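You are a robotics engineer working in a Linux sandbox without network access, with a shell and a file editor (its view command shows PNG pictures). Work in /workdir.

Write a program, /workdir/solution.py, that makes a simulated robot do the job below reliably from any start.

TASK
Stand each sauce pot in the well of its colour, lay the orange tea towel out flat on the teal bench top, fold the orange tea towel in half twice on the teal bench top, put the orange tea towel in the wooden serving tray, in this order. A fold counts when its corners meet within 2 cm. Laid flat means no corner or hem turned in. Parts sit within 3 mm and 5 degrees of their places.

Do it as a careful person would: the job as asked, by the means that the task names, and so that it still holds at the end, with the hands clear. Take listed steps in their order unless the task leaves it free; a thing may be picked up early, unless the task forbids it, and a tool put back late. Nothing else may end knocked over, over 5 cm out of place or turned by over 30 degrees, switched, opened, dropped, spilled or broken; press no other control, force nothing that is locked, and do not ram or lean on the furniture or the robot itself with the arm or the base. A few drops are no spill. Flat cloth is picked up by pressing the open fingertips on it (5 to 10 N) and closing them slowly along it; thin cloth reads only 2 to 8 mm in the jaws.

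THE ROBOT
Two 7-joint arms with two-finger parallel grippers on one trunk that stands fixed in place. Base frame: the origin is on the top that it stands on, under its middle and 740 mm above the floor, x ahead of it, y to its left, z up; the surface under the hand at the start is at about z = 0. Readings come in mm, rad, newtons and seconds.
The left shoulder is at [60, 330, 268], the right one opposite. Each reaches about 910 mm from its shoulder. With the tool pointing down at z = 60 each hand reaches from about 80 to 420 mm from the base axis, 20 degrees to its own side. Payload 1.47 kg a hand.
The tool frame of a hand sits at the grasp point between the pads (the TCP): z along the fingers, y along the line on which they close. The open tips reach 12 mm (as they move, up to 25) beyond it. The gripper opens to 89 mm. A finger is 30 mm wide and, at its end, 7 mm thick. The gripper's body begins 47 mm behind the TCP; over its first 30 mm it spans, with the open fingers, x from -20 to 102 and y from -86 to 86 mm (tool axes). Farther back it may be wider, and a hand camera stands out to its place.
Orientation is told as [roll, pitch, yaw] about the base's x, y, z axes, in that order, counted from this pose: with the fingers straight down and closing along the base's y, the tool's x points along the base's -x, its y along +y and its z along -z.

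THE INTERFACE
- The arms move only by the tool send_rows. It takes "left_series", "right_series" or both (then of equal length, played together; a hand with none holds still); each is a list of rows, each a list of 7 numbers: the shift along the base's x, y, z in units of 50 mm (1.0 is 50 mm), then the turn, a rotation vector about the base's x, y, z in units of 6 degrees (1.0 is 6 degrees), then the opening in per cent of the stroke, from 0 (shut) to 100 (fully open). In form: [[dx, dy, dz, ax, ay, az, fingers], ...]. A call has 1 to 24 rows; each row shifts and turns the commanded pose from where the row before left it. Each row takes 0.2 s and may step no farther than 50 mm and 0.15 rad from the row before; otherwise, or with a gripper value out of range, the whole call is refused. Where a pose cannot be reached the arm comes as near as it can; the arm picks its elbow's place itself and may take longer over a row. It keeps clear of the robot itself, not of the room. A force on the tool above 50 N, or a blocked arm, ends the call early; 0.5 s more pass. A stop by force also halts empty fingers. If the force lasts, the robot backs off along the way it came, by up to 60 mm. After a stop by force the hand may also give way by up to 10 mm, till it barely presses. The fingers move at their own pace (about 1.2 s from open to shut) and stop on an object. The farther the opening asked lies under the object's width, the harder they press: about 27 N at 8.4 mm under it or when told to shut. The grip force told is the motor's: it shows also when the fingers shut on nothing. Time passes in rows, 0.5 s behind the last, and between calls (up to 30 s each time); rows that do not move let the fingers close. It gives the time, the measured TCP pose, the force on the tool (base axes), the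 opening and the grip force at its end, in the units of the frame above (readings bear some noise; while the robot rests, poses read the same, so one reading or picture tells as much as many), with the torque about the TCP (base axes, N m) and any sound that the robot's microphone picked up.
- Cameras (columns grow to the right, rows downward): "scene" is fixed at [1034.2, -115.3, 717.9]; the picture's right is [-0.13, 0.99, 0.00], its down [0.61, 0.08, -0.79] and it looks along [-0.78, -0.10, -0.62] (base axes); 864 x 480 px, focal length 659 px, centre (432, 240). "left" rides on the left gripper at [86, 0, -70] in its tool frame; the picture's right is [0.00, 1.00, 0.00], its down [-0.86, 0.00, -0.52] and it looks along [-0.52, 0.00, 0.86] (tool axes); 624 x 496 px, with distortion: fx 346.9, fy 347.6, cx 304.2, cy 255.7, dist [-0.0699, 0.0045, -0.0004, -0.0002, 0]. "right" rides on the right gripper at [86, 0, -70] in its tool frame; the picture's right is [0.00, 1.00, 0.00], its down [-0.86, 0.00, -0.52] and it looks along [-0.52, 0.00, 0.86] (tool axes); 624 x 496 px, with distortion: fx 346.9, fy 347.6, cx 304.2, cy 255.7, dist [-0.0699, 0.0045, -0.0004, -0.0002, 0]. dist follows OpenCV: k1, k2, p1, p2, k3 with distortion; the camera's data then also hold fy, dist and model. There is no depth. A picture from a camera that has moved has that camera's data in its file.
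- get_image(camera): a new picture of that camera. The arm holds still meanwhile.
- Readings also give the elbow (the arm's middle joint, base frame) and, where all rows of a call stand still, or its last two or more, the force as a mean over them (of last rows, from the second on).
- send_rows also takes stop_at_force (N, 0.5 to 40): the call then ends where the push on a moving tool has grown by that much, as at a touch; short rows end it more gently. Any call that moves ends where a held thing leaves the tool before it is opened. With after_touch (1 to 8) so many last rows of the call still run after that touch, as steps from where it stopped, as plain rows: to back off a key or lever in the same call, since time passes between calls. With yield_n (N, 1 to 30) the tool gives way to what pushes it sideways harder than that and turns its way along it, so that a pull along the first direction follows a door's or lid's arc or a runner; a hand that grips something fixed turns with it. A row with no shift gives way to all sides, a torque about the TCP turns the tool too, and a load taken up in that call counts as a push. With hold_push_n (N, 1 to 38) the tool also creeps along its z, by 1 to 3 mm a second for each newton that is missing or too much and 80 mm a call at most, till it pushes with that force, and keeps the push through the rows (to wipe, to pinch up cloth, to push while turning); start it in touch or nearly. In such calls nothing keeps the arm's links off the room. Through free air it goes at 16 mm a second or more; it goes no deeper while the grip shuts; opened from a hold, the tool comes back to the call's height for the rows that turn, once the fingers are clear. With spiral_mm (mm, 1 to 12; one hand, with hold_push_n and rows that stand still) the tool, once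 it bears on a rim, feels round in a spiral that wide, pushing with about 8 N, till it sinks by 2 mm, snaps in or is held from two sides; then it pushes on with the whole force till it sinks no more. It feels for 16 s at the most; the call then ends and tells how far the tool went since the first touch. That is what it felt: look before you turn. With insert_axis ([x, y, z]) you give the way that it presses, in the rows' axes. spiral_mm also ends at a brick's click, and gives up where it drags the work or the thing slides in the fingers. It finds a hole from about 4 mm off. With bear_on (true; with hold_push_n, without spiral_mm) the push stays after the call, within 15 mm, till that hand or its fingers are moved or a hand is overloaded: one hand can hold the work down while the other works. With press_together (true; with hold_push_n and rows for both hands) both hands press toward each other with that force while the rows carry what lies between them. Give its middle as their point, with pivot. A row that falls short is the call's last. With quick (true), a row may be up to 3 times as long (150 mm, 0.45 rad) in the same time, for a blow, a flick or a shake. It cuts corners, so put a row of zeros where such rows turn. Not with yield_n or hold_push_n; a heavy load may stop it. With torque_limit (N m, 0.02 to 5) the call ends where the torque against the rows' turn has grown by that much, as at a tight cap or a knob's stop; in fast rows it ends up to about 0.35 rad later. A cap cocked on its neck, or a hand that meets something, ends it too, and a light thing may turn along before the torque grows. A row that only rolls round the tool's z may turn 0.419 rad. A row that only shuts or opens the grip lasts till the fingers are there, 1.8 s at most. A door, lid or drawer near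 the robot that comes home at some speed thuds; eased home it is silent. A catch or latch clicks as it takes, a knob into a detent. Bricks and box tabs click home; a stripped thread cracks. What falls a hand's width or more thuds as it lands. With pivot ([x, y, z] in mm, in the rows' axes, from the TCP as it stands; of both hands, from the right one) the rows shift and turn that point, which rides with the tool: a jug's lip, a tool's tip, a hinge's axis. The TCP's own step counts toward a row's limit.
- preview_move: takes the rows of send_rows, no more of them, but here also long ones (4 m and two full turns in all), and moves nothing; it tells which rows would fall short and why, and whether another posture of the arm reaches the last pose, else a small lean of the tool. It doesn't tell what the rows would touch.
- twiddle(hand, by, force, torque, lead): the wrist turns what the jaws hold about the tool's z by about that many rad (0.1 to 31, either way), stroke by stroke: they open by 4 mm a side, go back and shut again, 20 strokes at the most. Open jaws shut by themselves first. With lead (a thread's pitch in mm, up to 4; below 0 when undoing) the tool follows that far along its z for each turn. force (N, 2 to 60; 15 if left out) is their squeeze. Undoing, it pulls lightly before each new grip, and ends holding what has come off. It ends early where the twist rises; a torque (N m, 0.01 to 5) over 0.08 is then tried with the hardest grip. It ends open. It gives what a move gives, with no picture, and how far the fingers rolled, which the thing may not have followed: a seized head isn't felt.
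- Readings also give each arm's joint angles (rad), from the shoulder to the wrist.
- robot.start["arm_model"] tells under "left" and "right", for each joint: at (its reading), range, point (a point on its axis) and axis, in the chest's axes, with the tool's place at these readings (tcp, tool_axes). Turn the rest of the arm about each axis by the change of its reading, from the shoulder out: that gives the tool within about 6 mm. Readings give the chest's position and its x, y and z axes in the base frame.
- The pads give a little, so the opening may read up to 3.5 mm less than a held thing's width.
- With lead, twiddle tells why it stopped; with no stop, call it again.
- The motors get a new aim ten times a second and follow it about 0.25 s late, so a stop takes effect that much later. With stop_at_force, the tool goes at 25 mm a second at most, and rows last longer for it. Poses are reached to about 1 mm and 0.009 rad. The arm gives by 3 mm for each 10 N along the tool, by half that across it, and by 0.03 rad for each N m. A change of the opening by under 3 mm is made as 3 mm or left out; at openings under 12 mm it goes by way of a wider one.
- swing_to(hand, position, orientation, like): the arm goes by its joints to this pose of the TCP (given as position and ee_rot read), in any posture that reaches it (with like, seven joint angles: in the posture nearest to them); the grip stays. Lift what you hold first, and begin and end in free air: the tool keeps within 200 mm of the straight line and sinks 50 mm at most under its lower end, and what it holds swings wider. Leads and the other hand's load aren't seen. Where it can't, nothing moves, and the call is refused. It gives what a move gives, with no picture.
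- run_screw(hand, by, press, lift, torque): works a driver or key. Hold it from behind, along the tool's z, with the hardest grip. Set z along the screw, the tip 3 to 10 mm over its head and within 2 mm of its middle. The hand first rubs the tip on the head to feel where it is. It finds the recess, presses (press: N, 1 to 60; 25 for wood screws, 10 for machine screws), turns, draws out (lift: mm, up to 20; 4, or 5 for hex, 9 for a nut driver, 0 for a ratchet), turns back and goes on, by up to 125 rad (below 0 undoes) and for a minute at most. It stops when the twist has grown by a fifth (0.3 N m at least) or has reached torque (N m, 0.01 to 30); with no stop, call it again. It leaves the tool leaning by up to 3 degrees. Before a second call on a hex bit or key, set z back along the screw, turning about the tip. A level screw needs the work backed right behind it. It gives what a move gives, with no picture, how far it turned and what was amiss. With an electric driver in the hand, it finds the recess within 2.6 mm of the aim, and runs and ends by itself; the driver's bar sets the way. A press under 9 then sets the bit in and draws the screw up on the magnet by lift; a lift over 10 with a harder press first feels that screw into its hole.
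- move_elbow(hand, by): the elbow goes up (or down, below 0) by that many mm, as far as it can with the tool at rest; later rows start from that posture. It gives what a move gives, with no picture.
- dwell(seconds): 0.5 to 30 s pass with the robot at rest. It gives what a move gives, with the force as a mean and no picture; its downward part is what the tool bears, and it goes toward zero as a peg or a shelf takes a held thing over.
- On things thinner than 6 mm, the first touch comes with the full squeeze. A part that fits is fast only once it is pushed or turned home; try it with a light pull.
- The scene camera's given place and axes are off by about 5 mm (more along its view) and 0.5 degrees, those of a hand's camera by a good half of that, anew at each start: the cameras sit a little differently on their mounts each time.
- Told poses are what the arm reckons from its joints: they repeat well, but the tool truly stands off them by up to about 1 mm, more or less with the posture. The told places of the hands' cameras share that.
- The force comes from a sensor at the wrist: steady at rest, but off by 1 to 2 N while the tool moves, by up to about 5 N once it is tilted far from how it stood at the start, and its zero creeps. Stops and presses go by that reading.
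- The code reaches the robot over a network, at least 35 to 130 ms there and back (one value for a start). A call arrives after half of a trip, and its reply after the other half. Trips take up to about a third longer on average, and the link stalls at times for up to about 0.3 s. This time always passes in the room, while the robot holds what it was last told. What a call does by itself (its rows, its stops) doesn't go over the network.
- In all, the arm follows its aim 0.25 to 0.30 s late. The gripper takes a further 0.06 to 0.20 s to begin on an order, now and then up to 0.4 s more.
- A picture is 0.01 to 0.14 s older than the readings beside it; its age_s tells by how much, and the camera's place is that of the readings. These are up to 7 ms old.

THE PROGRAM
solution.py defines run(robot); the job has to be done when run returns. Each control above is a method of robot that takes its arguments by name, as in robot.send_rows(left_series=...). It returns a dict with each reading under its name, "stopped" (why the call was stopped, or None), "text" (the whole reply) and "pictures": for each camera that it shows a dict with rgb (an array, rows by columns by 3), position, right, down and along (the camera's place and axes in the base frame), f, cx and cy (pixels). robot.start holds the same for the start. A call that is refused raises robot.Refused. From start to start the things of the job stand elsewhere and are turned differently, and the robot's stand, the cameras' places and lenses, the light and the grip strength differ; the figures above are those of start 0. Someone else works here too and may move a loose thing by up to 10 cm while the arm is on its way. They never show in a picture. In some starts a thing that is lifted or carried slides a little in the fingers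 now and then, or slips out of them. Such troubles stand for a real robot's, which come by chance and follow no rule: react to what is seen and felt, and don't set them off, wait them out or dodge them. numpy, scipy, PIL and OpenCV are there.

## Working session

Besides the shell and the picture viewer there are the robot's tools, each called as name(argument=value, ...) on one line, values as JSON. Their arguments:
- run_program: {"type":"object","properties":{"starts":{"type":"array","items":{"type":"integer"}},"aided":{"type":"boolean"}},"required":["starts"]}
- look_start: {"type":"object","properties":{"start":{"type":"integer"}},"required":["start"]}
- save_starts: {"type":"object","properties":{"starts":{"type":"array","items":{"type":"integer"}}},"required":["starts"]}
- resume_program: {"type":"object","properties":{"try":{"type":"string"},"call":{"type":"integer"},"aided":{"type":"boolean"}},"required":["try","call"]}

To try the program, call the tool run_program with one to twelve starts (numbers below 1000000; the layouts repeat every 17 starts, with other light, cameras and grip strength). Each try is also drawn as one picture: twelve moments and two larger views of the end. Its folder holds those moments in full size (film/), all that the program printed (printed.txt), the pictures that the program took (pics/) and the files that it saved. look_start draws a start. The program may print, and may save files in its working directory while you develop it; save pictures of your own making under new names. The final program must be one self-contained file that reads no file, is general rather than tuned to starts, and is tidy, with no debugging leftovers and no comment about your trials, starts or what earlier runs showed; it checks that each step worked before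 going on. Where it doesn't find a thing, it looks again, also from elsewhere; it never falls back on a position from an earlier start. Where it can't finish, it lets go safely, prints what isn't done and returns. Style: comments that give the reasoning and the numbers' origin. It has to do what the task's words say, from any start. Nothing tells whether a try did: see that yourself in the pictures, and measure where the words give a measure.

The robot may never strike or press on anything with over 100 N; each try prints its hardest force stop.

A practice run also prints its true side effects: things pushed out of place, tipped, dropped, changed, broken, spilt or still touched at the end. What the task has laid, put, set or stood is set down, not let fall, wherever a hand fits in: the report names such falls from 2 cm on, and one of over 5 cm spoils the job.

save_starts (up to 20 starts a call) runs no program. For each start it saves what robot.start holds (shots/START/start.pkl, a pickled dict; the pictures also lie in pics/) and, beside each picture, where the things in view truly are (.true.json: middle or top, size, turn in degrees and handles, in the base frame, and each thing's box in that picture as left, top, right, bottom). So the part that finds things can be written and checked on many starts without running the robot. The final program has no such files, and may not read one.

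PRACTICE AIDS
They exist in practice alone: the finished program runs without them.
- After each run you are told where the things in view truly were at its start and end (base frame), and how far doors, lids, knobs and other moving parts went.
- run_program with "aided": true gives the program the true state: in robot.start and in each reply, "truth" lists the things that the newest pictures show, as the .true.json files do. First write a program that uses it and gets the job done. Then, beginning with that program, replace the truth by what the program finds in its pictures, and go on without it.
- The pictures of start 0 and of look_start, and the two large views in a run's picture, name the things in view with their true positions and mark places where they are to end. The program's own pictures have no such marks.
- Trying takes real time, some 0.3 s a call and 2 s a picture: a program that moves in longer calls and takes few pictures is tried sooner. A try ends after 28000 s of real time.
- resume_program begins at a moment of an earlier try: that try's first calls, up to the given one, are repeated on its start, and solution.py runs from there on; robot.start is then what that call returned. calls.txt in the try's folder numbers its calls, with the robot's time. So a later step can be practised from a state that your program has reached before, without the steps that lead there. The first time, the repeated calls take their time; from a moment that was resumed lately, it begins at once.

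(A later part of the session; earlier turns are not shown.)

```bash
cd /workdir/dev; head -c 28000 p4_towel.py
```

```text
# ------------------------------------------------------------ handling cloth

AHEAD = np.array([1.0, 0.0])
PINCH_GAP = 40.0
# A pinch leaves a lasting kink in an edge that it takes along. So a hem is pinched a
# whole gap inside, and three finger half-widths from its end.
HEM_IN, END_IN = 40.0, 45.0


def dip_of(pose, way):
    """The angle by which the finger that is ahead along `way` stands lower than the other."""
    return pose.lean[1] * (-1 if way @ direction(pose.yaw + 90) > 0 else 1)


def dipped(pose, place, gap, way, dip):
    """The hand turned to that dip, with its lower fingertip at the height of `place`."""
    pose = Pose(place, pose.yaw, (pose.lean[0], dip_of(Pose(place, pose.yaw, (0, dip)), way)))
    return pose.moved((gap / 2 + 7) * abs(np.sin(np.radians(dip))) * UP - tip_length(gap) * pose.axes[:, 2])


class ClothHands(PotJob):
    """Pinching, lifting and laying. The lead hand is the one on the towel's side of
    the bench, the aid is the other. Places are those of the fingertips."""

    def choose_sides(self):
        if not self.heap:
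            self.survey()
        if not self.heap:
            raise GiveUp("the towel was not found")
        self.lead = "right" if self.heap[0][1] < self.tray.middle[1] else "left"
        self.aid = other(self.lead)
        self.side = np.array([0.0, np.sign(self.shoulder[self.lead][1])])
        self.yaw = heading(-self.side)   # both hands close across the towel's length
        self.last_seen, self.heap = np.array(self.heap[0][:2]), []   # no longer a thing to keep off
        self.middle = self.work_area()

    def tips(self, hand):
        pose = self.pose(hand)
        return pose.p + tip_length(self.opening(hand)) * pose.axes[:, 2]

    def tips_allowed(self, hand, place):
        """The robot keeps a hand 190 mm from the other arm's shoulder, and off its own foot."""
        return (dist(place[:2], self.shoulder[other(hand)][:2]) > (200 if place[2] > 130 else 188)
                and dist(place[:2], self.shoulder[hand][:2]) > 135)

    def tips_at(self, hand, place, yaw, gap=0.0, drift=70.0):
        """The pose with the fingertips there that leans least, from or toward the shoulder.
        Two hands on one cloth cannot stop to swivel, so an elbow needs room to `drift`."""
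        if not self.tips_allowed(hand, place):
            return None
        outward = direction(self.bearing(hand, place))
        best, least = None, np.inf
        for lean in sorted(range(-44, 57, 4), key=abs):
            if abs(lean) >= least:
                break
            pose = Pose.leaning(np.zeros(3), yaw, lean * outward)
            pose = pose.to(place - tip_length(gap) * pose.axes[:, 2])
            cost = abs(lean) + max(0.0, REAR_PLANNED + drift - self.rear(hand, pose)) / 2
            if cost < least and self.in_reach(hand, pose):
                best, least = pose, cost
        return best

    def pinch_pose(self, hand, place, yaw, gap=PINCH_GAP):
        """The hand just over the cloth, in reach also 65 mm higher. It may lean a little,
        but only about the line on which it closes, so that both tips press alike."""
        for lean in (0, -7, 7, -14, 14, -21, 21) if self.tips_allowed(hand, at(place, 0)) else ():
            pose = Pose(np.zeros(3), yaw, (lean, 0))
            pose = pose.to(at(place, 10) - tip_length(gap) * pose.axes[:, 2])
            if self.in_reach(hand, pose) and self.in_reach(hand, pose.moved(65 * UP)) and self.clearance(pose, gap) > 3:
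                return pose
        return None

    def either_way(self, hand, place, yaw, gap=PINCH_GAP):
        """The same for a pinch on its own, where a half turn of the hand makes no difference."""
        poses = filter(None, (self.pinch_pose(hand, place, yaw + turn, gap) for turn in (0, 180)))
        return min(poses, key=lambda p: abs(p.lean[0]), default=None)

    def work_area(self):
        """The middle of the best place for the flat towel: inside the bench, clear of
        the tray and the arms' feet, and in easy reach of both hands."""
        def cramp(middle):
            flat = rectangle(middle, 0, np.array([SHORT, LONG]))
            start = middle + 160 * AHEAD
            swept = np.concatenate([np.linspace(p - LONG / 2 * self.side, p + LONG / 2 * self.side, 9)
                                    for p in np.linspace(start, middle - SHORT / 2 * AHEAD, 5)])
            margins = (depth_in(self.bench, flat).min() + 20, self.room_at(at(swept, 5)),
                       self.room_at(at([middle - 255 * self.side], 5)) + 15,   # for the hand that folds
                       depth_in(self.bench, start) + 25, depth_in(self.bench, middle + 260 * self.side) + 20)
            return sum(max(0.0, 55 - m) ** 2 for m in margins) / 40

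        def strain(middle):
            points = [at(middle + x * AHEAD, z) for x, z in ((180, 260), (-130, 5), (-145, 260), (140, 5))]
            goals = [(hand, point + at(s * self.side, 0)) for point in points
                     for hand, s in ((self.aid, -170), (self.lead, 155), (self.lead, 250))]
            goals += [(hand, at(middle + s * self.side + x * AHEAD, z)) for x in (-110, 110) for z in (5, 70)
                      for hand, s in ((self.aid, -160), (self.lead, 160))]
            goals += [(self.lead, at(middle + x * AHEAD, 5)) for x in (-70, 70)]
            poses = [self.tips_at(hand, place, self.yaw) for hand, place in goals]
            return sum(60 if p is None else np.linalg.norm(p.lean) / (4 if p.p[2] < 150 else 8) for p in poses)

        places = [p for p in self.bench_places(15.0) if p[0] > 280 and -30 < p @ self.side < 520
                  and depth_in(self.bench, p) > SHORT / 2]
        costs = np.array([cramp(p) for p in places])
        best, least = None, np.inf
        for k in np.argsort(costs):
            if costs[k] >= least:
                break
            total = costs[k] + strain(places[k])
            best, least = (places[k], total) if total < least else (best, least)
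        if best is None:
            raise GiveUp("no room was found to spread the towel")
        LOG("area", 1, best, least, cramp(best))
        return best

    def tip_poses(self, paths):
        """Poses that take the fingertips through way points, given for each hand as
        (place, yaw); None if one of them is out of reach."""
        here = {h: np.r_[self.tips(h), self.pose(h).yaw] for h in paths}
        poses = {h: [] for h in paths}
        for goals in zip(*paths.values()):
            there = {h: np.r_[p, self.unwound(h, Pose(p, yaw)).yaw] for h, (p, yaw) in zip(paths, goals)}
            # The lean that keeps a pose in reach changes along the way.
            count = int(max(dist(here[h], there[h]) for h in paths) / 70) + 1
            for h in paths:
                poses[h] += [self.tips_at(h, x[:3], x[3], self.gap[h]) for x in np.linspace(here[h], there[h], count + 1)[1:]]
            here = there
        return poses if all(map(all, poses.values())) else None

    def go(self, paths, step=48.0, **options):
        """Moves the fingertips through such way points; tells whether they got there. An
        elbow is not swivelled while the cloth may be taut between the hands."""
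        poses = self.tip_poses(paths)
        if poses is None:
            LOG("   UNREACHABLE", [(h, [p for p, _ in path]) for h, path in paths.items()])
            return False
        for hand in poses:
            if not self.has_cloth(other(hand)):
                self.prepare(hand, poses[hand])
        return not self.move(poses, step, **options) and all(self.off(h, poses[h][-1]) < 15 for h in poses)

    def haul(self, paths, step=48.0):
        """The same with cloth in the hands; tells also whether they still have it."""
        return self.go(paths, step) and all(map(self.has_cloth, paths))

    def shifted(self, hands, *steps):
        """Way points for these hands alike, from (shift along the bench, height) pairs."""
        return {h: [(at(self.tips(h)[:2] + shift, z), self.pose(h).yaw) for shift, z in steps] for h in hands}

    def lift(self, hands, z, step=30.0):
        return self.go({h: [(at(self.tips(h), max(z, self.tips(h)[2])), self.pose(h).yaw)] for h in hands}, step)

    def has_cloth(self, hand):
        return self.gap[hand] == 0 and self.opening(hand) > 1.2   # one layer reads 2.5 mm

    def stand_off(self, hand):
        """Takes an empty hand just out of the towel's space, toward its own side."""
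        outward = self.side if hand == self.lead else -self.side
        place = at((420, self.last_seen[1]) + 370 * outward, 230)
        if (self.tips(hand) - place)[:2] @ outward < -20:
            self.gap[hand] = PINCH_GAP
            goal = self.tips_at(hand, place, self.yaw, PINCH_GAP)
            if goal is None or not self.travel(hand, goal):
                self.park(hand)

    def see_from(self, hand, place, distance, yaw=180.0, z=2.0):
        """The towel's outline from above that place; by default with the picture's long
        side along the towel's length."""
        self.gap[hand] = STROKE
        for turn, lean in itertools.product((0, 20, -20, 45, -45), (0, 12, -12, -24, -36)):
            twist = wrap(yaw + turn - self.bearing(hand, place) - 180)
            pose = self.viewpoint(hand, at(place, z), distance, twist, lean)
            if self.in_reach(hand, pose) and self.clearance(pose, STROKE) > 10 and self.travel(hand, pose):
                return self.outline_now(hand, z)
        self.park(hand)
        return None

    def outline_now(self, hand, z=2.0):
        seen = Outline(self.look(hand), self.bench, self.tray, z)
        LOG("  pic", "#%d" % self.pics, hand, "t", self.now["time"], seen.found and (seen.share, seen.box, seen.spans.min(1), seen.spans.max(1), seen.cuts, seen.free.mean()), TRUE(self, "towel"))
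        return seen if seen.found else None

    def see_towel(self, distance=480.0, z=2.0):
        """The whole towel; it is looked for again if it is not, or only partly, in view."""
        seen = None
        for attempt in range(3):
            self.stand_off(self.aid)
            seen = self.see_from(self.lead, self.last_seen, distance + 30 * attempt, z=z)
            if seen is not None:
                moved, self.last_seen = dist(seen.middle, self.last_seen), seen.middle
                if seen.free.mean() > 0.8 and moved < 70 or moved < 25:
                    return seen
            elif attempt < 2:
                self.survey()
                self.choose_sides()
        if seen is None:
            raise GiveUp("the towel was not found")
        return seen

    def come_down(self, poses, gap, seen=None):
        """Takes the hands to these poses from above. Just before, a look tells whether
        the towel still lies as it was `seen`, since someone may have moved it."""
        self.gap.update(dict.fromkeys(poses, gap))
        if not all(pose and self.travel(h, pose.moved(65 * UP)) for h, pose in poses.items()):
            LOG("   no come_down", [(h, p and p.p) for h, p in poses.items()])
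            return False
        if seen is not None and not seen.still_fits(self.look(list(poses)[-1])):
            LOG("   MOVED")
            return False
        return not self.move(poses, 20.0)

    def rub(self, hands, push, way, *steps):
        """Presses the tips down with that force, which takes a second, and keeps it through
        the steps. Each is (run along `way`, gap, dip, count of rows)."""
        series = {}
        for hand in hands:
            here = self.pose(hand)
            states = [np.array([0.0, self.gap[hand], dip_of(here, way)])] * 6
            for run, gap, dip, count in steps:
                states += list(np.linspace(states[-1], (states[-1][0] + run, gap, dip), count + 1)[1:])
            poses = [dipped(here, at(run * way, 0), gap, way, dip) for run, gap, dip in states]
            series[hand] = [row(a, b, state[1]) for a, b, state in zip(poses, poses[1:], states[1:])]
            self.gap[hand] = states[-1][1]
        return not self.send(series, hold_push_n=push)

    def close_on(self, hands, way=AHEAD, steps=((0.0, 0.0, 0.0, 4),), push=7.0):
        """Presses the open tips on the cloth and closes them slowly along it. Tells whether
        each hand then has cloth; if not, all let go."""
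        self.rub(hands, push, way, *steps)
        LOG("  pinch", [(h, self.tips(h), self.pose(h).yaw, self.opening(h)) for h in hands], self.now["time"])
        # Rows count from the arm's aim, which under a push lies up to 0.7 mm a newton too deep.
        self.move({h: self.pose(h).moved(0.8 * push * UP) for h in hands})
        caught = all(map(self.has_cloth, hands))
        if not caught:
            self.release(hands)
        return caught

    def pinch(self, poses, seen=None):
        return self.come_down(poses, PINCH_GAP, seen) and self.close_on(poses)

    def release(self, hands, slide=(0.0, 0.0), gap=44.0):
        """Opens the fingers, strokes the pinched ridge out along `slide`, and lifts."""
        if any(self.gap[h] == 0 for h in hands):
            self.grip(dict.fromkeys(hands, gap))
        if np.any(slide):
            any(self.go(self.shifted(hands, (part * slide, 7)), 16.0) for part in (1.0, 0.5))
        if not self.lift(hands, 85.0, 40.0):
            self.move({h: self.pose(h).moved(-50 * self.pose(h).axes[:, 2]) for h in hands}, 40.0)

    def drop_all(self):
        """Lowers whatever cloth the hands hold, if they can in the work area, and lets go."""
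        held = [h for h in HANDS if self.gap[h] == 0]
        if not held:
            return
        if any(self.has_cloth(h) and self.tips(h)[2] > 45 for h in held):
            shift = at(self.middle - np.mean([self.tips(h)[:2] for h in held], axis=0), 0)
            self.go({h: [(self.tips(h) + shift, self.pose(h).yaw)] for h in held})
        low = [h for h in held if self.has_cloth(h) and self.tips(h)[2] > 20]
        if low and self.room_at(np.array([at(self.tips(h), 18) for h in low])) > 25:
            self.go(self.shifted(low, (0.0, 18)), 30.0)
        self.release(held, gap=60.0)


# ------------------------------------------------------ laying the towel flat

def flaws(seen):
    """What the towel lacks to lie flat, in mm: of its length, its width and each corner.
    Flat cloth measures up to 11 mm under its size, and its corners up to 7 mm rounded;
    the least that a hem or a corner turns in is about 15 mm."""
    return np.r_[(LONG, SHORT) - seen.spans.min(axis=1) - 12, seen.cuts - 9].clip(0)


class Flatten(ClothHands):
    """Lifted near both ends of a long hem, the towel hangs flat and can be laid flat. In
    a heap these corners are not to be seen, so gravity finds them: the end that trails
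    last is a corner, the end that trails last from a corner is the opposite one, and when
    the towel is laid from these two the other two stick out."""

    def __init__(self, robot):
        super().__init__(robot)
        self.chance = np.random.default_rng(0)   # so that a repeated try differs a little
        self.trailed = False   # the towel lies as it was trailed, its best end toward the aid
        self.lays = []         # the directions in which it has been laid from a hem since then
        self.tidied = []       # the flaws worked on since it was last laid

    def tip_pose(self, hand, tip, gap=PINCH_GAP):
        """The hand over a tip, closing as nearly across it as may be; else None."""
        yaw = heading(tip.spot - tip.place)
        if hand == self.aid:
            yaw = self.yaw + np.clip(wrap(yaw + 180 - self.yaw), -50, 50)
        return next(filter(None, (self.either_way(hand, tip.spot, yaw + turn, gap)
                                  for turn in (0, 25, -25, 50, -50, 75, -75))), None)

    def best_end(self, seen, likely):
        """Of the ends that the lead hand can pinch, the way to the one that sticks out most.
        One that shows a corner's stripes counts for more, as does one toward `likely`."""
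        def merit(way):
            tip = seen.tip(way)
            if self.tip_pose(self.lead, tip) is None:
                return -np.inf
            corner = any(dist(hem.marks[0], tip.place) < 18 for hem in seen.hems)
            return (dist(tip.place, seen.middle) + 90 * corner + 30 * tip.plain + 60 * way @ likely
                    + self.chance.uniform(0, 25))

        return max(direction(np.arange(0.0, 360.0, 20.0)), key=merit)

    def take_end(self, hand, seen, way):
        """Pinches the towel across the end that lies farthest along `way`. The height of a
        heap is not known, so the hand looks again from close by, and feels for the cloth.
        If it catches nothing, it tries wider."""
        tip = seen.tip(way)
        low = self.tip_pose(hand, tip)
        self.gap[hand] = PINCH_GAP
        hovers = [low.moved(-height * low.axes[:, 2]) for height in (130, 100, 65)] if low else []
        seen = any(self.in_reach(hand, pose) and self.travel(hand, pose) for pose in hovers) and self.outline_now(hand)
        if not seen:
            return False
        LOG("  end", hand, tip, seen.tip(way, tip.place))
        tip = seen.tip(way, tip.place)
        for gap in (PINCH_GAP, 72.0) if tip.plain or hand == self.lead else ():
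            low, self.gap[hand] = self.tip_pose(hand, tip, gap), gap
            if low is None or not self.travel(hand, low.moved(65 * UP)):
                break
            self.move({hand: low.moved(30 * UP)}, 25.0)
            self.move({hand: low}, 6.0, stop_at_force=6.0)
            if self.close_on([hand], steps=[(0.0, 0.0, 0.0, int(gap / 10))]):
                return True
        return False

    def trail(self):
        """The lead hand lifts the towel clear, over the aid's end of the work area, and
        lays most of it out toward its own side."""
        hand, middle = self.lead, self.middle
        start, turned = middle - 240 * self.side, self.yaw - 60 * self.side[1]
        self.last_seen = start
        self.stand_off(self.aid)
        self.last_seen = middle + 60 * self.side
        via = (self.tips(hand)[:2] + start) / 2
        via[0] = max(via[0], middle[0])
        return (self.lift([hand], 60.0) and self.has_cloth(hand)
                and self.haul({hand: [(at(via, 400), turned), (at(start, 480), turned)]})
                and self.haul({hand: [(at(middle + 195 * self.side, 165), self.yaw)]}, 35.0))

    def spread(self, way, reach, beyond):
        """Lifts the towel with both hands, draws it taut between them and drags it along `way`:
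        1 is away from the robot, -1 toward it. The cloth hangs 220 mm, and its lower hem lands
        tucked under unless it is then dragged on for some 50 mm. The hands stop 42 mm up and
        about `reach` past the middle, with room to go `beyond`. Tells whether both still have it."""
        middle, forward = self.middle, way * AHEAD
        span = dist(*(self.tips(h)[:2] for h in HANDS))
        offset = {self.aid: -np.clip(span / 2, 155, 178)}
        offset[self.lead] = offset[self.aid] + np.clip(span - 20, 215, 330)

        def both(points):
            return {h: [(p + at(offset[h] * self.side, 0), self.yaw) for p in points] for h in HANDS}

        if not (self.lift(HANDS, 50.0, 25.0) and self.haul(both([at(middle, 300)]), 35.0)):
            return False
        # Opposite corners lie 488 mm apart, and each is held some 25 mm in.
        self.go({self.lead: [(at(middle + (offset[self.aid] + 448) * self.side, 300), self.yaw)]}, 10.0, stop_at_force=3.0)
        offset[self.lead] = offset[self.aid] + (self.tips(self.lead) - self.tips(self.aid))[:2] @ self.side - 4
        LOG("  span", offset[self.lead] - offset[self.aid], way, [self.opening(h) for h in HANDS], self.now["time"])
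        self.go(self.shifted([self.lead], (-35 * self.side, 300)))   # slack for the swivels
        self.last_seen, self.tidied = middle, []
        for late, short in sorted(itertools.product(range(-30, 91, 15), range(0, 91, 15)), key=lambda o: abs(o[0]) + 1.1 * o[1]):
            end = middle + (reach + late) * forward
            path = [at(end - (270 - short) * forward, z) for z in (275, 240)] + [at(end, 42)]
            last = at(end + beyond * forward, 5)
            poses = depth_in(self.bench, last) > 32 and self.tip_poses(both(path + [last]))
            if poses:
                for hand in HANDS:
                    self.prepare(hand, poses[hand])
                if self.reaches(self.tip_poses(both(path))):
                    LOG("  lay", late, short)
                    return self.haul(both(path[:1]), 35.0) and self.haul(both(path[1:]), 28.0)
        return False

    def drag(self, hands, way, run, gap):
        """Drags the cloth under the leading fingertips, which press with 4 N, as far of that
        run as the hands can go; meanwhile they open to that gap."""
        def possible(run):
            ends = {h: self.pose(h).moved(at(run * way, 0)) for h in hands}
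            return all(self.tips_allowed(h, p.p) and self.in_reach(h, p) and self.clearance(p, gap) > 5
                       and depth_in(self.bench, self.tips(h)[:2] + (run + gap / 2) * way) > 12 for h, p in ends.items())

        run = next(filter(possible, np.arange(run, 0.0, -5.0)), 0.0)
        LOG("  drag", run)
        self.rub(hands, 4.0, way, (0.3 * run, gap, 7.0, 4), (0.7 * run, gap, 7.0, int(run / 12) + 1))
        self.release(hands)

    def lay_by_hem(self, way, turn_over=False):
        """Lays the towel with the held hem leading. The strip between the fingers and the
        hem hangs in front, so the hands land going backward, which draws it out. They open
        with the front finger on the cloth, which undoes the pinch, and drag on till all is
        taut again. Dragged the other way, the towel lands on its other face, and the strip
        is stroked out."""
        way = -way if turn_over else way
        self.lays.append(way)
        forward = way * AHEAD
        if not (self.spread(way, 80, 30) if turn_over else self.spread(way, 40, 45)):
            return
        lands = {h: self.pinch_pose(h, self.tips(h)[:2] + 45 * forward, self.yaw) for h in HANDS}
        if turn_over or not all(lands.values()):
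            self.go(self.shifted(HANDS, (0.0, 7)), 14.0)
            self.release(HANDS, 45 * forward)
        elif not self.move({h: dipped(lands[h], at(self.tips(h)[:2] - 28 * forward, 8), 0.0, forward, 7.0) for h in HANDS}, 14.0):
            self.drag(HANDS, forward, 80.0, 50.0)

    @staticmethod
    def hem_spots(seen, hem):
        """Where to pinch near both ends of a long hem, or None if it is no whole hem. At its
        far end the cloth may taper, as where it is folded from corner to corner."""
        def point(along, inward):
            return hem.marks[-1] + (along - STRIPE_PITCH * (len(hem.marks) - 1), inward) @ hem.last

        far = [point(u, v) for u in np.arange(LONG - END_IN - 8, 275, -12) for v in (HEM_IN, 34, 28)]
        far = next((p for p in far if seen.depth(p) > 23), None)
        whole = len(hem.marks) >= 5 and seen.depth(point(350, 12)) > -8 and seen.depth(point(435, 0)) < 0
        return [hem.marks[0] + (END_IN, HEM_IN) @ hem.first, far] if whole and far is not None else None

    def hands_at(self, spots, gap=PINCH_GAP):
        """Both hands over two spots, closing square to the line between them."""
        spots = sorted(spots, key=lambda p: -p @ self.side)
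        return {h: self.pinch_pose(h, p, heading(spots[1] - spots[0]), gap) for h, p in zip((self.lead, self.aid), spots)}

    def long_hem(self, seen):
        """The hands' poses at the long hem that shows most of itself, and the direction of its
        lay. Of two flaps that overlap that is the upper one, which lifts off freely. The
        hem that trailed in the last lay is the one that lies best."""
        options = []
        for hem in seen.hems:
            spots = self.hem_spots(seen, hem)
            poses = spots and abs(unit(spots[1] - spots[0])[1]) > 0.35 and self.hands_at(spots)
            way = -int(np.sign(hem.first[1] @ AHEAD))
            LOG("  hem", hem.marks[0], len(hem.marks), hem.score, spots, way, poses and all(poses.values()))
            if poses and all(poses.values()):
                options.append((len(hem.marks) + hem.score - 3 * (self.lays[-1:] == [way]), poses, way))
        return max(options, key=lambda o: o[0])[1:] if options else None

    def by_opposite_corners(self):
        """Takes the trailing end too and lays the towel from both. Where that end lies too near
        to be the opposite corner, the towel is put down; it is then a better one to start from."""
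        seen = self.see_from(self.aid, self.middle - 100 * self.side, 380.0, self.yaw - 45 * self.side[1])
        length = dist(seen.tip(-self.side).place, self.tips(self.lead)[:2]) if seen else 0.0
        LOG("  length", length)
        if length < 300 or not self.take_end(self.aid, seen, -self.side):
            end = max((self.middle + s * self.side for s in range(140, 330, 20)),
                      key=lambda p: min(depth_in(self.bench, p), 70) + p @ self.side / 10)
            self.trailed = self.go({self.lead: [(at(end, 18), self.yaw)]}, 35.0)
        elif self.spread(-1, 70, 30) and self.haul(self.shifted(HANDS, (-25 * AHEAD, 8)), 20.0):
            self.release(HANDS)

    def start_afresh(self, seen, likely=np.zeros(2)):
        self.lays = []
        if self.take_end(self.lead, seen, self.best_end(seen, likely)) and self.trail():
            self.by_opposite_corners()

    def drag_out(self, seen, a, b, lacking):
        """Drags the towel by the side of its frame from a anticlockwise to b. That draws out
        a pleat, and unrolls what is tucked under at the far side, which stays behind on the bench."""
        outward, long_side = -left_of(unit(b - a)), dist(a, b) > (LONG + SHORT) / 2
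        lines = [(a + b) / 2 + s * unit(b - a) for s in ((-120, 120) if long_side else (0,))]
        spots = [seen.points[seen.nearest(p)] - 22 * outward for p in lines]
        hand = self.lead if outward @ self.side > 0 else self.aid
        poses = self.hands_at(spots, 12.0) if long_side else {hand: self.either_way(hand, spots[0], heading(outward) + 90, 12.0)}
        runs = [run for run in np.arange(min(lacking + 50, 100), 19.0, -10.0)
                if self.room_at(at(np.linspace(a, b, 9) + run * outward, 5)) > 5]
        LOG("TIDY drag", long_side, outward, lacking, runs[:1], self.now["time"])
        if not (runs and all(poses.values()) and min(depth_in(self.bench, p + 45 * outward) for p in spots) > 0
                and self.come_down(poses, 12.0, seen)):
            return False
        self.drag(poses, outward, runs[0], 12.0)
        return True

    def stroke_corner(self, seen, k):
        """Strokes a corner that is turned over on top back out, and presses its kink flat."""
        before, corner, after = seen.frame[[k - 1, k, (k + 1) % 4]]
        outward = unit(unit(corner - before) + unit(corner - after))
        edge = seen.points[seen.nearest(corner)]
        reach = seen.cuts[k] + 18
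        hand = self.lead if (corner - seen.middle) @ self.side > 0 else self.aid
        pose = self.either_way(hand, edge - reach * outward, heading(outward) + 90, 12.0)
        LOG("TIDY corner", hand, edge, seen.cuts[k], self.now["time"])
        if not self.come_down({hand: pose}, 12.0, seen):
            return False
        self.go(self.shifted([hand], (0.0, seen.z + 4), (reach * outward, seen.z + 4)), 9.0)
        self.rub([hand], 5.0, outward, (6.0, 12.0, 0.0, 2))
        self.release([hand])
        return True

    def tidy(self, seen):
        """Works on a small flaw of a towel that lies open; tells whether there was one to try.
        Each remedy is tried once after a lay, a drag across the towel twice."""
        lacking = flaws(seen)
        if seen.share < 0.72 or lacking[1] > 70 or lacking[2:].max() > 45:
            return False
        sides = [(seen.frame[k], seen.frame[(k + 1) % 4]) for 
```

```bash
cd /workdir/dev; tail -c +28001 p4_towel.py
```

```text
k in range(4)]
        remedies = []
        for flaw, pair in ((1, (0, 2)), (0, (1, 3))):
            # First by a true hem; of two, by the one that led the lay and has the pleat behind it.
            pair = sorted(pair, key=lambda k: (seen.hem_share(*sides[k], STRIPE_IN[1 - flaw]) < 0.5,
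                                               -sum(self.lays[-1:]) * (sides[k][0] + sides[k][1])[0]))
            remedies += [(self.drag_out, *sides[k], lacking[flaw]) for k in pair * (1 + flaw) if lacking[flaw]]
        for k in np.nonzero(lacking[2:])[0]:
            remedies += [(self.stroke_corner, k), (self.drag_out, *sides[2 if k < 2 else 0], lacking[2 + k])]
        tried = list(self.tidied)
        for remedy, *details in remedies:
            # A side or a corner is known again by the direction in which it lies.
            place = np.mean(details[:2], axis=0) if remedy == self.drag_out else seen.frame[details[0]]
            name = int(np.round(heading((place - seen.box[0]) / (SHORT, LONG)) / 45)) % 8
            if name in tried:
                tried.remove(name)
                continue
            self.tidied.append(name)
            if remedy(seen, *details):
                return True
        return False

    def flatten(self, seen):
        """One step toward a flat towel. Where lays from a hem lead nowhere, it starts afresh."""
        trailed, self.trailed = self.trailed, False
        if self.tidy(seen):
            return
        hem = len(self.lays) < (6 if seen.share > 0.8 else 3) and self.long_hem(seen)
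        LOG("FLATTEN", "hem" if hem else "trailed" if trailed else "heap", self.now["time"])
        if hem:
            # A corner that stroking did not mend is turned under; on the other face it is on top.
            lacking = flaws(seen)
            if self.pinch(hem[0], seen):
                self.lay_by_hem(hem[1], turn_over=lacking[:2].max() < 8 and lacking[2:].any())
            else:
                self.lays.append(hem[1])
        else:
            self.start_afresh(seen, -self.side * trailed)


# ------------------------------------------------- folding and putting it away

# For taking an end of the strip. Its two layers hold a finger so far off the bench, by the
# roll at which both fingers share a push; the outer one comes down so far beside them.
EDGE_PUSH, EDGE_GAP, TWO_LAYERS, BESIDE = 18.0, 54.0, 1.5, 5.0

OVERSHOOT = -5.0

# The folded towel's lowest hems lie so far from the outside of its crease. They are slid so far
# over the bench's front edge and taken there; the crease then hangs so far under the fingertips.
OVERHANG, HANG = 30.0, 182.0
SLIDE_GAP = 76.0
MAX_LEAN = 48

# The fingertips' run from the tray's middle, and their height over its floor, that lay it there.
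LANDING = ((-103, HANG + 50), (-103, HANG + 2), (-80, HANG - 12), (-10, 108), (46, 50), (76, 20))


def edge_dip(gap, drop):
    """The roll that keeps one fingertip so much lower than the other, up to 10 degrees."""
    return min(10.0, np.degrees(np.arcsin(min(1.0, drop / (gap + 7)))))


def is_folded(seen, times, hidden=0.0):
    """Whether the outline is that of the towel folded so many times; so much of its length may
    be `hidden`. Where two corners miss each other by 20 mm, a side grows by half of that,
    or an end by all of it."""
    if times == 0:
        return not flaws(seen).any()
    size = np.array([LONG / times, SHORT / 2])
    return (np.all(seen.spans.max(axis=1) < size + (14, 12)) and np.all(seen.spans.min(axis=1) > size - (28 + hidden, 28))
            and seen.cuts.max() < 22)


# A step starts from the towel folded so often, seen from that distance with its rim at that height.
Step = namedtuple("Step", "do folds distance z aim")


class TowelJob(Flatten):
    """Folds the flat towel and puts it in the tray."""

    def fold_lengthwise(self, seen):
        """Pinched at both ends of its middle line and lifted, the two halves hang side by
        side, and they stay so when the towel is laid down with a drag."""
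        middle, _, size = seen.box
        along, poses = seen.axis(self.side), {}
        for hand, sign in ((self.aid, -1), (self.lead, 1)):
            rim = seen.points[(seen.points - middle) @ along * sign > size[0] / 2 - 60]
            across = (rim - middle) @ left_of(along)
            spot = middle + sign * (size[0] / 2 - 18) * along + (across.min() + across.max()) / 2 * left_of(along)
            poses[hand] = self.pinch_pose(hand, spot, heading(-along))
        if not self.pinch(poses, seen):
            return False
        # The cloth hangs 125 mm. It is turned square to the bench on the way up.
        half = dist(*(self.tips(h)[:2] for h in HANDS)) / 2 * self.side
        crease = self.last_seen = self.middle - 67 * AHEAD

        def both(*steps):
            return {h: [(at(crease + back * AHEAD + sign * half, z), self.yaw) for back, z in steps]
                    for h, sign in ((self.aid, -1), (self.lead, 1))}

        if not (self.lift(HANDS, 165.0, 25.0) and self.haul(both((170, 165)), 25.0)
                and self.haul(both((150, 125), (0, 7)), 16.0)):
            return False
        self.release(HANDS, -45 * AHEAD, 32.0)
        self.last_seen = self.middle
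        return True

    def edge_pose(self, hand, edge, inward, turn, drop=TWO_LAYERS, gap=EDGE_GAP):
        """The hand astride the middle of an end, its outer finger beside the cloth and
        lower than the inner one by the cloth's thickness."""
        spot = edge + (gap / 2 - BESIDE) * inward
        pose = self.pinch_pose(hand, spot, heading(inward) + turn, gap)
        return pose and dipped(pose, at(spot, 8 + drop), gap, -inward, edge_dip(gap, drop))

    def pinch_edge(self, hand, inward, drop=TWO_LAYERS):
        """The hand slides as it closes, so that the inner finger pins both layers while the
        outer one sweeps them up. The lower layer slips away unless both fingers press hard,
        and they share the push only within half a millimetre of roll. So the hand closes in
        steps, and each time the torque tells how to roll for a little more on the inner one."""
        here, gap, wide = self.pose(hand), self.gap[hand], self.gap[hand]
        self.send({hand: [row(here, here, gap)] * 2})
        free = self.wrench(hand)

        def stance():
            return dipped(here, at((wide - gap) / 2 * inward, 0), gap, -inward, edge_dip(gap, drop))

        last = stance()
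        stopped = self.send({hand: [row(last, last, gap)] * 7}, hold_push_n=EDGE_PUSH)
        trace = []
        for attempt in range(20):
            force, torque = self.wrench(hand) - free
            moment = 1000 * torque[:2] @ left_of(inward) + tip_length(gap) * force[:2] @ inward
            excess = np.clip(moment / max(force[2], 3.0) / (gap / 2 + 3.5), -1.3, 1.3) + 0.15
            trace.append('%.0f/%.2f:%.2f(%.0f)' % (self.opening(hand), drop, excess, force[2]))
            if stopped or gap < 16:
                break
            drop = max(0.0, drop - 0.35 * excess)
            gap -= 5.0 * (gap < wide or abs(excess) < 0.4 or attempt > 6)
            self.gap[hand], rows, last = gap, [row(last, stance(), gap)], stance()
            stopped = self.send({hand: rows + [row(last, last, gap)] * 3}, hold_push_n=EDGE_PUSH)
        LOG("  balance", " ".join(trace))
        return self.close_on([hand], -inward, [(-gap / 2, 0.0, edge_dip(gap, drop), 3)], push=EDGE_PUSH)

    def fold_across(self, seen):
        """Takes the lead's end of the strip over to the other end, on a flat arc. The held part
        stands up in the fingers; they let go of it, and the rear one strokes it out."""
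        way = seen.axis(-self.side)
        edge, far, held = seen.end(-way), seen.end(way), EDGE_GAP - BESIDE
        start, end = edge + held * way, far - (held + 5 - OVERSHOOT) * way
        radius = dist(start, end) / 2
        arc = [at(start + radius * (1 - x) * way, 10 + 0.75 * radius * z) for x, z in direction(np.arange(20.0, 181.0, 20.0))]
        plans = []
        for hand, turn in itertools.product(HANDS, (90, -90)):
            take = self.edge_pose(hand, edge, way, turn)
            poses = [take and self.tips_at(hand, p, take.yaw, drift=10.0) for p in arc + [at(far + (20 + OVERSHOOT) * way, 10)]]
            if all(p and self.clearance(p, 44.0) > 8 for p in poses):
                cost = np.mean([np.linalg.norm(p.lean) + abs(self.twist(hand, p)) / 20 for p in poses]) + np.linalg.norm(take.lean)
                plans.append((cost, hand, take, poses[:-1]))
        LOG("FOLD", [(p[0], p[1], p[2].yaw) for p in plans], edge, far, self.now["time"])
        if not plans:
            return False
        _, hand, take, poses = min(plans, key=lambda p: p[0])
        self.stand_off(other(hand))
        if not (self.come_down({hand: take}, EDGE_GAP, seen) and self.pinch_edge(hand, way)) or self.move({hand: poses}, 25.0):
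            return False
        DEBUG_LOOK(self, hand)
        self.last_seen, self.open_end, self.length = far - LONG / 4 * way, way, LONG / 2
        here, gap = self.pose(hand), 44.0
        place, self.gap[hand] = self.tips(hand)[:2] + gap / 2 * way, gap
        for run, step in ((-2.0, 4.0), (held + 4, 10.0)):
            self.move({hand: dipped(here, at(place + run * way, 9.0), gap, way, -12.0)}, step)
        self.rub([hand], 6.0, way)
        self.release([hand])
        DEBUG_LOOK(self, hand)
        self.pat(far, way)
        return True

    def packet(self, seen):
        """The folded towel's middle and the heading of its open end, as one vector."""
        out = self.open_end = seen.axis(self.open_end)
        if depth_in(self.bench, seen.end(out)) > 15:   # else its hems may be out of sight
            self.length = dist(seen.end(out), seen.end(-out))
        return np.r_[seen.end(-out) + self.length / 2 * out, heading(out)]

    def pat(self, hems, out, floor=0.0, gaps=(STROKE,)):
        """A grip leaves the upper hems curled up by as much as 20 mm. The open fingers stroke
        both corners out and press them down, which lasts."""
        for hand, turn, lean in itertools.product(sorted(HANDS, key=lambda h: dist(hems, self.shoulder[h][:2])), (0, 180), (0, 10, -10, 20, -20)):
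            pose = Pose(np.zeros(3), heading(out) + turn, (lean, 0))
            strokes = [[pose.to(at(hems - back * out, floor + z + abs(lean) / 4) - tip_length(gap) * pose.axes[:, 2])
                        for back, z in ((65, 70), (65, 14), (20, 11))] for gap in gaps]
            if all(self.tips_allowed(hand, p.p) and self.in_reach(hand, p) and self.room_in_tray(p, STROKE) > 3 for p in strokes[-1]):
                self.park(other(hand))
                for gap, poses in zip(gaps, strokes):
                    self.gap[hand] = gap
                    if self.travel(hand, poses[0]):
                        self.move({hand: poses[1]}, 20.0)
                        self.move({hand: poses[2]}, 9.0)
                        self.rub([hand], 7.0, out)
                        self.release([hand])
                    LOG("  pat", hand, turn, lean)
                    DEBUG_LOOK(self, hand)
                return

    def room_in_tray(self, pose, gap):
        """The hand's clearance, where its fingers may reach into the tray."""
        points = pose.p + hand_points(gap) @ pose.axes.T
        return self.room_at(points[(depth_in(self.tray.box, points) < 10) | (points[:, 2] > WALL_Z + 4)])

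    def landings(self, hand, turn):
        """The ways in which this hand can lay the hanging towel in the tray, each with a cost.
        A hand that leans along the hems lets the towel hang askew, so that counts threefold."""
        for end, flip in itertools.product((0, 180), (0, 180)):
            way = direction(self.tray.yaw + end)
            poses = [self.tips_at(hand, at(self.tray.middle + run * way, FLOOR_Z + z), heading(way) + turn + flip, drift=10.0)
                     for run, z in LANDING]
            if not all(poses):
                continue
            cost = np.mean([3 * abs(p.lean[0]) + abs(p.lean[1]) + abs(self.twist(hand, p)) / 30 for p in poses])
            for dip in range(40, -21, -10):   # leaning back over the towel bends its hems least
                last = dipped(poses[-1], at(self.tray.middle + LANDING[-1][0] * way, FLOOR_Z + LANDING[-1][1] - 4), 0.0, way, dip)
                if self.in_reach(hand, last) and self.room_in_tray(last, 8.0) > 5:
                    yield cost + flip - dip / 4, way, poses[:-1] + [last]
                    break

    def slide_track(self, start, goal):
        """Places of the folded towel from start to goal, 10 mm or 4 degrees apart, that keep it
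        off the tray and on the bench; else None. It goes over the edge square and last of all."""
        def margins(place):
            frame = rectangle(place[:2], place[2], np.array([LONG, SHORT]) / 2)
            rim = np.concatenate(np.linspace(frame, np.roll(frame, 1, axis=0), 6))
            return self.room_at(at(rim, 5)), depth_in(self.bench, rim).min()

        near = goal - (OVERHANG + 15, 0, 0)
        vias = [[np.r_[(start + near)[:2] / 2 + bulge * AHEAD, part * start[2]], near]
                for bulge in (0, 35, -35, 70) for part in (0.5, 1.0, 0.0)]
        need = np.minimum((10, -OVERHANG - 15), np.array(margins(start)) - 2)
        for via in [[]] if np.all(np.abs(goal - start) < (90, 30, 15)) else vias:
            track = [start]
            for place in via + [goal]:
                count = int(max(dist(place[:2], track[-1][:2]) / 10, abs(place[2] - track[-1][2]) / 4)) + 1
                track += list(np.linspace(track[-1], place, count + 1)[1:])
            if all(np.all(margins(place) > need) for place in track):
                return track
        return None

    def scoop_pose(self, hand, edge, turn, out, z, gap=STROKE, upper=0.0):
        """The hand leaning back over the bench's front edge as far as the arm reaches, since a
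        flat pad lifts hems where a steep one crumples them. The tip of its lower pad is `out` mm
        beyond the point `edge` and at the height z, or higher to keep the other at `upper`."""
        for lean in range(MAX_LEAN, 21, -2):
            cos, sin = direction(lean)
            place = at(edge + (out - gap / 2 * cos) * AHEAD, max(z, upper - gap * sin) - 7 * sin)
            pose = dipped(Pose(np.zeros(3), turn), place, gap, AHEAD, lean)
            if self.in_reach(hand, pose, 634.0):
                return pose if self.clearance(pose, gap) > 8 else None
        return None

    def scoop(self, hand, edge, turn):
        """Way points that take the lower finger down past the overhanging hems, which droop by
        15 mm, well under them and up. The upper finger just clears the towel meanwhile."""
        stations = ((OVERHANG + 16, 40, 0), (OVERHANG + 16, -42, 24), (9, -42, 12), (9, -8, 0), (5, 5, 0))
        return [self.scoop_pose(hand, edge, turn, out, z, upper=upper) for out, z, upper in stations]

    def plan_carry(self, start):
        """The easiest way into the tray: the hand, the point on the bench's front edge where it
        takes the towel, its turn there, and the towel's track to that point."""
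        plans = []
        for hand, turn in itertools.product(HANDS, (90, -90)):
            landing = min((cost for cost, _, _ in self.landings(hand, turn)), default=None)
            for y in start[1] + np.arange(-600.0, 601.0, 20.0) if landing is not None else ():
                edge = np.array([self.front, y])
                way = self.scoop(hand, edge, turn)
                if all(way) and depth_in(self.bench, edge - 100 * AHEAD) > 85:
                    lacking = max(0.0, 44 - abs(way[2].lean[1]))
                    plans.append((landing + lacking ** 2 / 2 + abs(y - start[1]) / 10 + abs(self.twist(hand, way[2])) / 30, hand, edge, turn))
        for cost, hand, edge, turn in sorted(plans, key=lambda p: p[0]):
            track = self.slide_track(start, np.r_[edge + (OVERHANG - self.length / 2) * AHEAD, 0.0])
            if track:
                LOG("CARRY", start, cost, hand, edge, turn, [p.lean[1] for p in self.scoop(hand, edge, turn)], len(track), self.now["time"])
                return hand, edge, turn, track
        return None

    def slide(self, seen, track):
        """Two fingertips that press with 6 N take all four layers along the track. The hand
        that gets farthest does it."""
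        plans = []
        for hand, turn, lean in itertools.product(HANDS, (90, -90), (0, -10, 10, -20, 20)):
            poses = []
            for x, y, angle in track:
                pose = Pose(np.zeros(3), angle + turn, (lean, 0))
                pose = pose.to(at((x, y) + 10 * direction(angle), 16) - tip_length(SLIDE_GAP) * pose.axes[:, 2])
                if not (self.tips_allowed(hand, pose.p) and self.clearance(pose, SLIDE_GAP) > 8
                        and all(self.in_reach(hand, pose.moved(z * UP)) for z in (-10, 65))):
                    break
                poses.append(pose)
            if len(poses) > 1:
                ease = len(poses) - abs(lean) / 10 - max(abs(self.twist(hand, p)) for p in poses) / 100
                plans.append((ease, hand, poses))
        if not plans:
            return False
        _, hand, poses = max(plans, key=lambda p: p[0])
        LOG("  slide", hand, poses[0].yaw, poses[0].lean, len(poses), len(track))
        self.park(other(hand))
        self.gap[hand] = SLIDE_GAP
        if self.travel(hand, poses[0].moved(65 * UP)):
            self.prepare(hand, poses)
        if self.come_down({hand: poses[0]}, SLIDE_GAP, seen) and self.rub([hand], 6.0, AHEAD):
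            self.send({hand: [row(a, b, SLIDE_GAP) for a, b in zip(poses, poses[1:])]}, hold_push_n=6.0)
            self.last_seen, self.open_end = track[len(poses) - 1][:2], direction(track[len(poses) - 1][2])
        self.release([hand])
        return True

    def take_hems(self, hand, edge, turn, seen):
        """Takes all four overhanging hems by their faces, which shifts no layer, and draws them
        in over the bench. Four layers read 4 to 5 mm. But so may two that are doubled over, so
        a look must also show that nothing is left hanging over the edge."""
        way, self.gap[hand] = self.scoop(hand, edge, turn), STROKE
        gaps = np.linspace(STROKE, 0.0, 12)
        poses = [self.scoop_pose(hand, edge, turn, 5, 5, gap) for gap in gaps]
        if not (all(poses) and self.travel(hand, way[0]) and seen.still_fits(self.look(hand))):
            return False

        def work_jaws(order):   # the lower finger stays where it is
            self.gap[hand] = gaps[order][-1]
            self.send({hand: [row(a, b, gap) for a, b, gap in zip(poses[order], poses[order][1:], gaps[order][1:])]})

        self.move({hand: way[1]}, 20.0)
        if not self.move({hand: way[2]}, 6.0, stop_at_force=12.0):
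            DEBUG_LOOK(self, hand)
            self.move({hand: way[3:]}, 8.0)
            DEBUG_LOOK(self, hand)
            work_jaws(slice(None))
            LOG("  hems", self.opening(hand))
            DEBUG_LOOK(self, hand)
            if self.opening(hand) > 3.0:
                self.move({hand: poses[-1].moved(at(-45 * AHEAD, 60))}, 20.0)
                view = self.look(hand)
                beyond = Grid(edge + (4, -50), edge + (14, 50), 2.0).xy
                LOG("  left", "#%d" % self.pics, view.sample(view.mask["orange"], at(beyond, -4.0)).mean(), self.opening(hand), TRUE(self, "towel"))
                if view.sample(view.mask["orange"], at(beyond, -4.0)).mean() < 0.2:
                    return True
                self.move({hand: poses[-1]}, 20.0)
            work_jaws(slice(None, None, -1))
        self.move({hand: way[1::-1]}, 12.0)
        return False

    def lay_in_tray(self, hand, turn):
        """Peels the towel off the bench, sets its crease down at one end of the tray and its hems
        at the other. Tells whether it got there."""
        edge, yaw = self.tips(hand)[:2], self.pose(hand).yaw
        if not self.haul({hand: [(at(edge - back * AHEAD, z), yaw) for back, z in ((35, 130), (70, HANG + 45))]}, 25.0):
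            return False
        DEBUG_LOOK(self)
        _, way, poses = min(self.landings(hand, turn), key=lambda landing: landing[0])
        LOG("  landing", way, [(p.p, self.twist(hand, p), p.lean) for p in poses[::5]], yaw)
        self.load[hand] = np.array(list(itertools.product((-70, 0, 70), (0,), (60, 130, HANG + 20))), float)
        over = self.travel(hand, poses[0], 25.0) and self.has_cloth(hand)
        self.load[hand] = np.zeros((0, 3))
        DEBUG_LOOK(self)
        if over:
            self.prepare(hand, poses[1:])
        if not over or self.move({hand: poses[1:]}, 14.0):
            return False
        DEBUG_LOOK(self, hand)
        # The upper finger opens, and the lower one is drawn out from under the hems.
        across, along = poses[-1].axes[:, 1:].T
        opened, self.gap[hand] = poses[-1].moved(-np.sign(across[:2] @ way) * 12 * across), 24.0
        self.move({hand: opened}, 3.0)
        self.move({hand: opened.moved(-35 * along)}, 8.0)
        self.release([hand])
        DEBUG_LOOK(self, hand)
        return True

    def put_in_tray(self, seen):
        """Folded, the towel cannot be pinched up: only its upper layers would come. So it is slid
        till its hems hang over the bench's edge, and taken there."""
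        self.stand_pots()   # they are looked at once more, and show where the tray is now
        self.heap, self.front = [], self.bench[:, 0].max() - 5
        for _ in range(7):
            plan = self.plan_carry(self.packet(seen))
            if plan is None:
                return False
            hand, edge, turn, track = plan
            if np.any(np.abs(track[-1] - track[0]) > (3.5, 1, 5)):
                if not self.slide(seen, track):
                    return False
            elif self.take_hems(hand, edge, turn, seen):
                return self.lay_in_tray(hand, turn)
            self.park(other(hand))
            seen = self.see_from(hand, self.last_seen, 300.0, turn, 8.0) or self.see_towel(330.0, 8.0)
            self.front = seen.bench_edge(self.front)
            LOG("  front", self.front)
            if not is_folded(seen, 2, OVERHANG + 10):
                return False
        return False

    def see_tray(self):
        """The towel's outline in the tray, or None if it is not there."""
        hand = self.nearer_hand(self.tray.middle)
        view = self.look_at(hand, at(self.tray.middle, FLOOR_Z), 340.0)
        seen = view and Outline(view, self.tray.box, None, FLOOR_Z + 8)
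        LOG("  pic", "#%d" % self.pics, hand, "t", self.now["time"], seen and seen.found and (seen.share, seen.box, seen.spans.min(1), seen.spans.max(1), seen.cuts, depth_in(self.tray.box, seen.points).min()), TRUE(self, "towel"))
        return seen if seen and seen.found and seen.share > 0.04 else None

    def take_from_tray(self, seen):
        """Lifts a towel that did not land well back onto the bench."""
        spot = min(seen.cells, key=lambda p: dist(p, self.tray.middle))
        for hand in (self.lead, self.aid):
            low = self.tips_at(hand, at(spot, FLOOR_Z + 6), self.bearing(hand, spot) + 180, PINCH_GAP)
            self.gap[hand] = PINCH_GAP
            self.park(other(hand))
            if low and self.travel(hand, low.moved(90 * UP)):
                self.move({hand: low}, 6.0, stop_at_force=6.0)
                if self.close_on([hand]):
                    self.last_seen = self.middle - 80 * self.side
                    self.lift([hand], 420.0)
                    goal = self.tips_at(hand, at(self.last_seen, 420), self.bearing(hand, self.last_seen) + 180)
                    if goal and self.travel(hand, goal):
                        self.go(self.shifted([hand], (0.0, 60)), 30.0)
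                        self.go(self.shifted([hand], (0.0, 20)), 10.0, stop_at_force=6.0)
                        self.release([hand], gap=60.0)
                return

    def do_towel(self):
        """Each round does a step and then looks whether the towel is as that step should leave
        it, or else as it was before. If it is neither, or a step cannot be done from where
        the towel lies, the work begins again with laying it flat."""
        self.choose_sides()
        steps = [Step(self.flatten, None, 480.0, 2.0, "laid flat"), Step(self.fold_lengthwise, 0, 480.0, 2.0, "folded"),
                 Step(self.fold_across, 1, 460.0, 5.0, "folded twice"), Step(self.put_in_tray, 2, 330.0, 8.0, "in the tray")]
        stage, done, history = 0, True, []
        for _ in range(120):
            if stage + done == len(steps):
                seen = self.see_tray()
                if seen and is_folded(seen, 2):
                    LOG("END", self.now["time"], TRUE(self, "towel"))
                    return
                if seen:
                    self.take_from_tray(seen)
                stage, done = 0, True
            seen = self.see_towel(*steps[stage + done][2:4])
            stage = next((n for n in (stage + done, stage) if n and is_folded(seen, steps[n].folds)), 0)
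            LOG("STATE", stage, self.now["time"], seen.face() if stage else "")
            history.append(stage)
            if stage and history[-4:] == [stage] * 4:
                stage = 0
                self.start_afresh(seen)
            else:
                done = steps[stage].do(seen)
            done = done or stage == 0
            self.drop_all()
            DEBUG_LIMIT(self)
        raise GiveUp("the towel is not " + steps[stage].aim)
```

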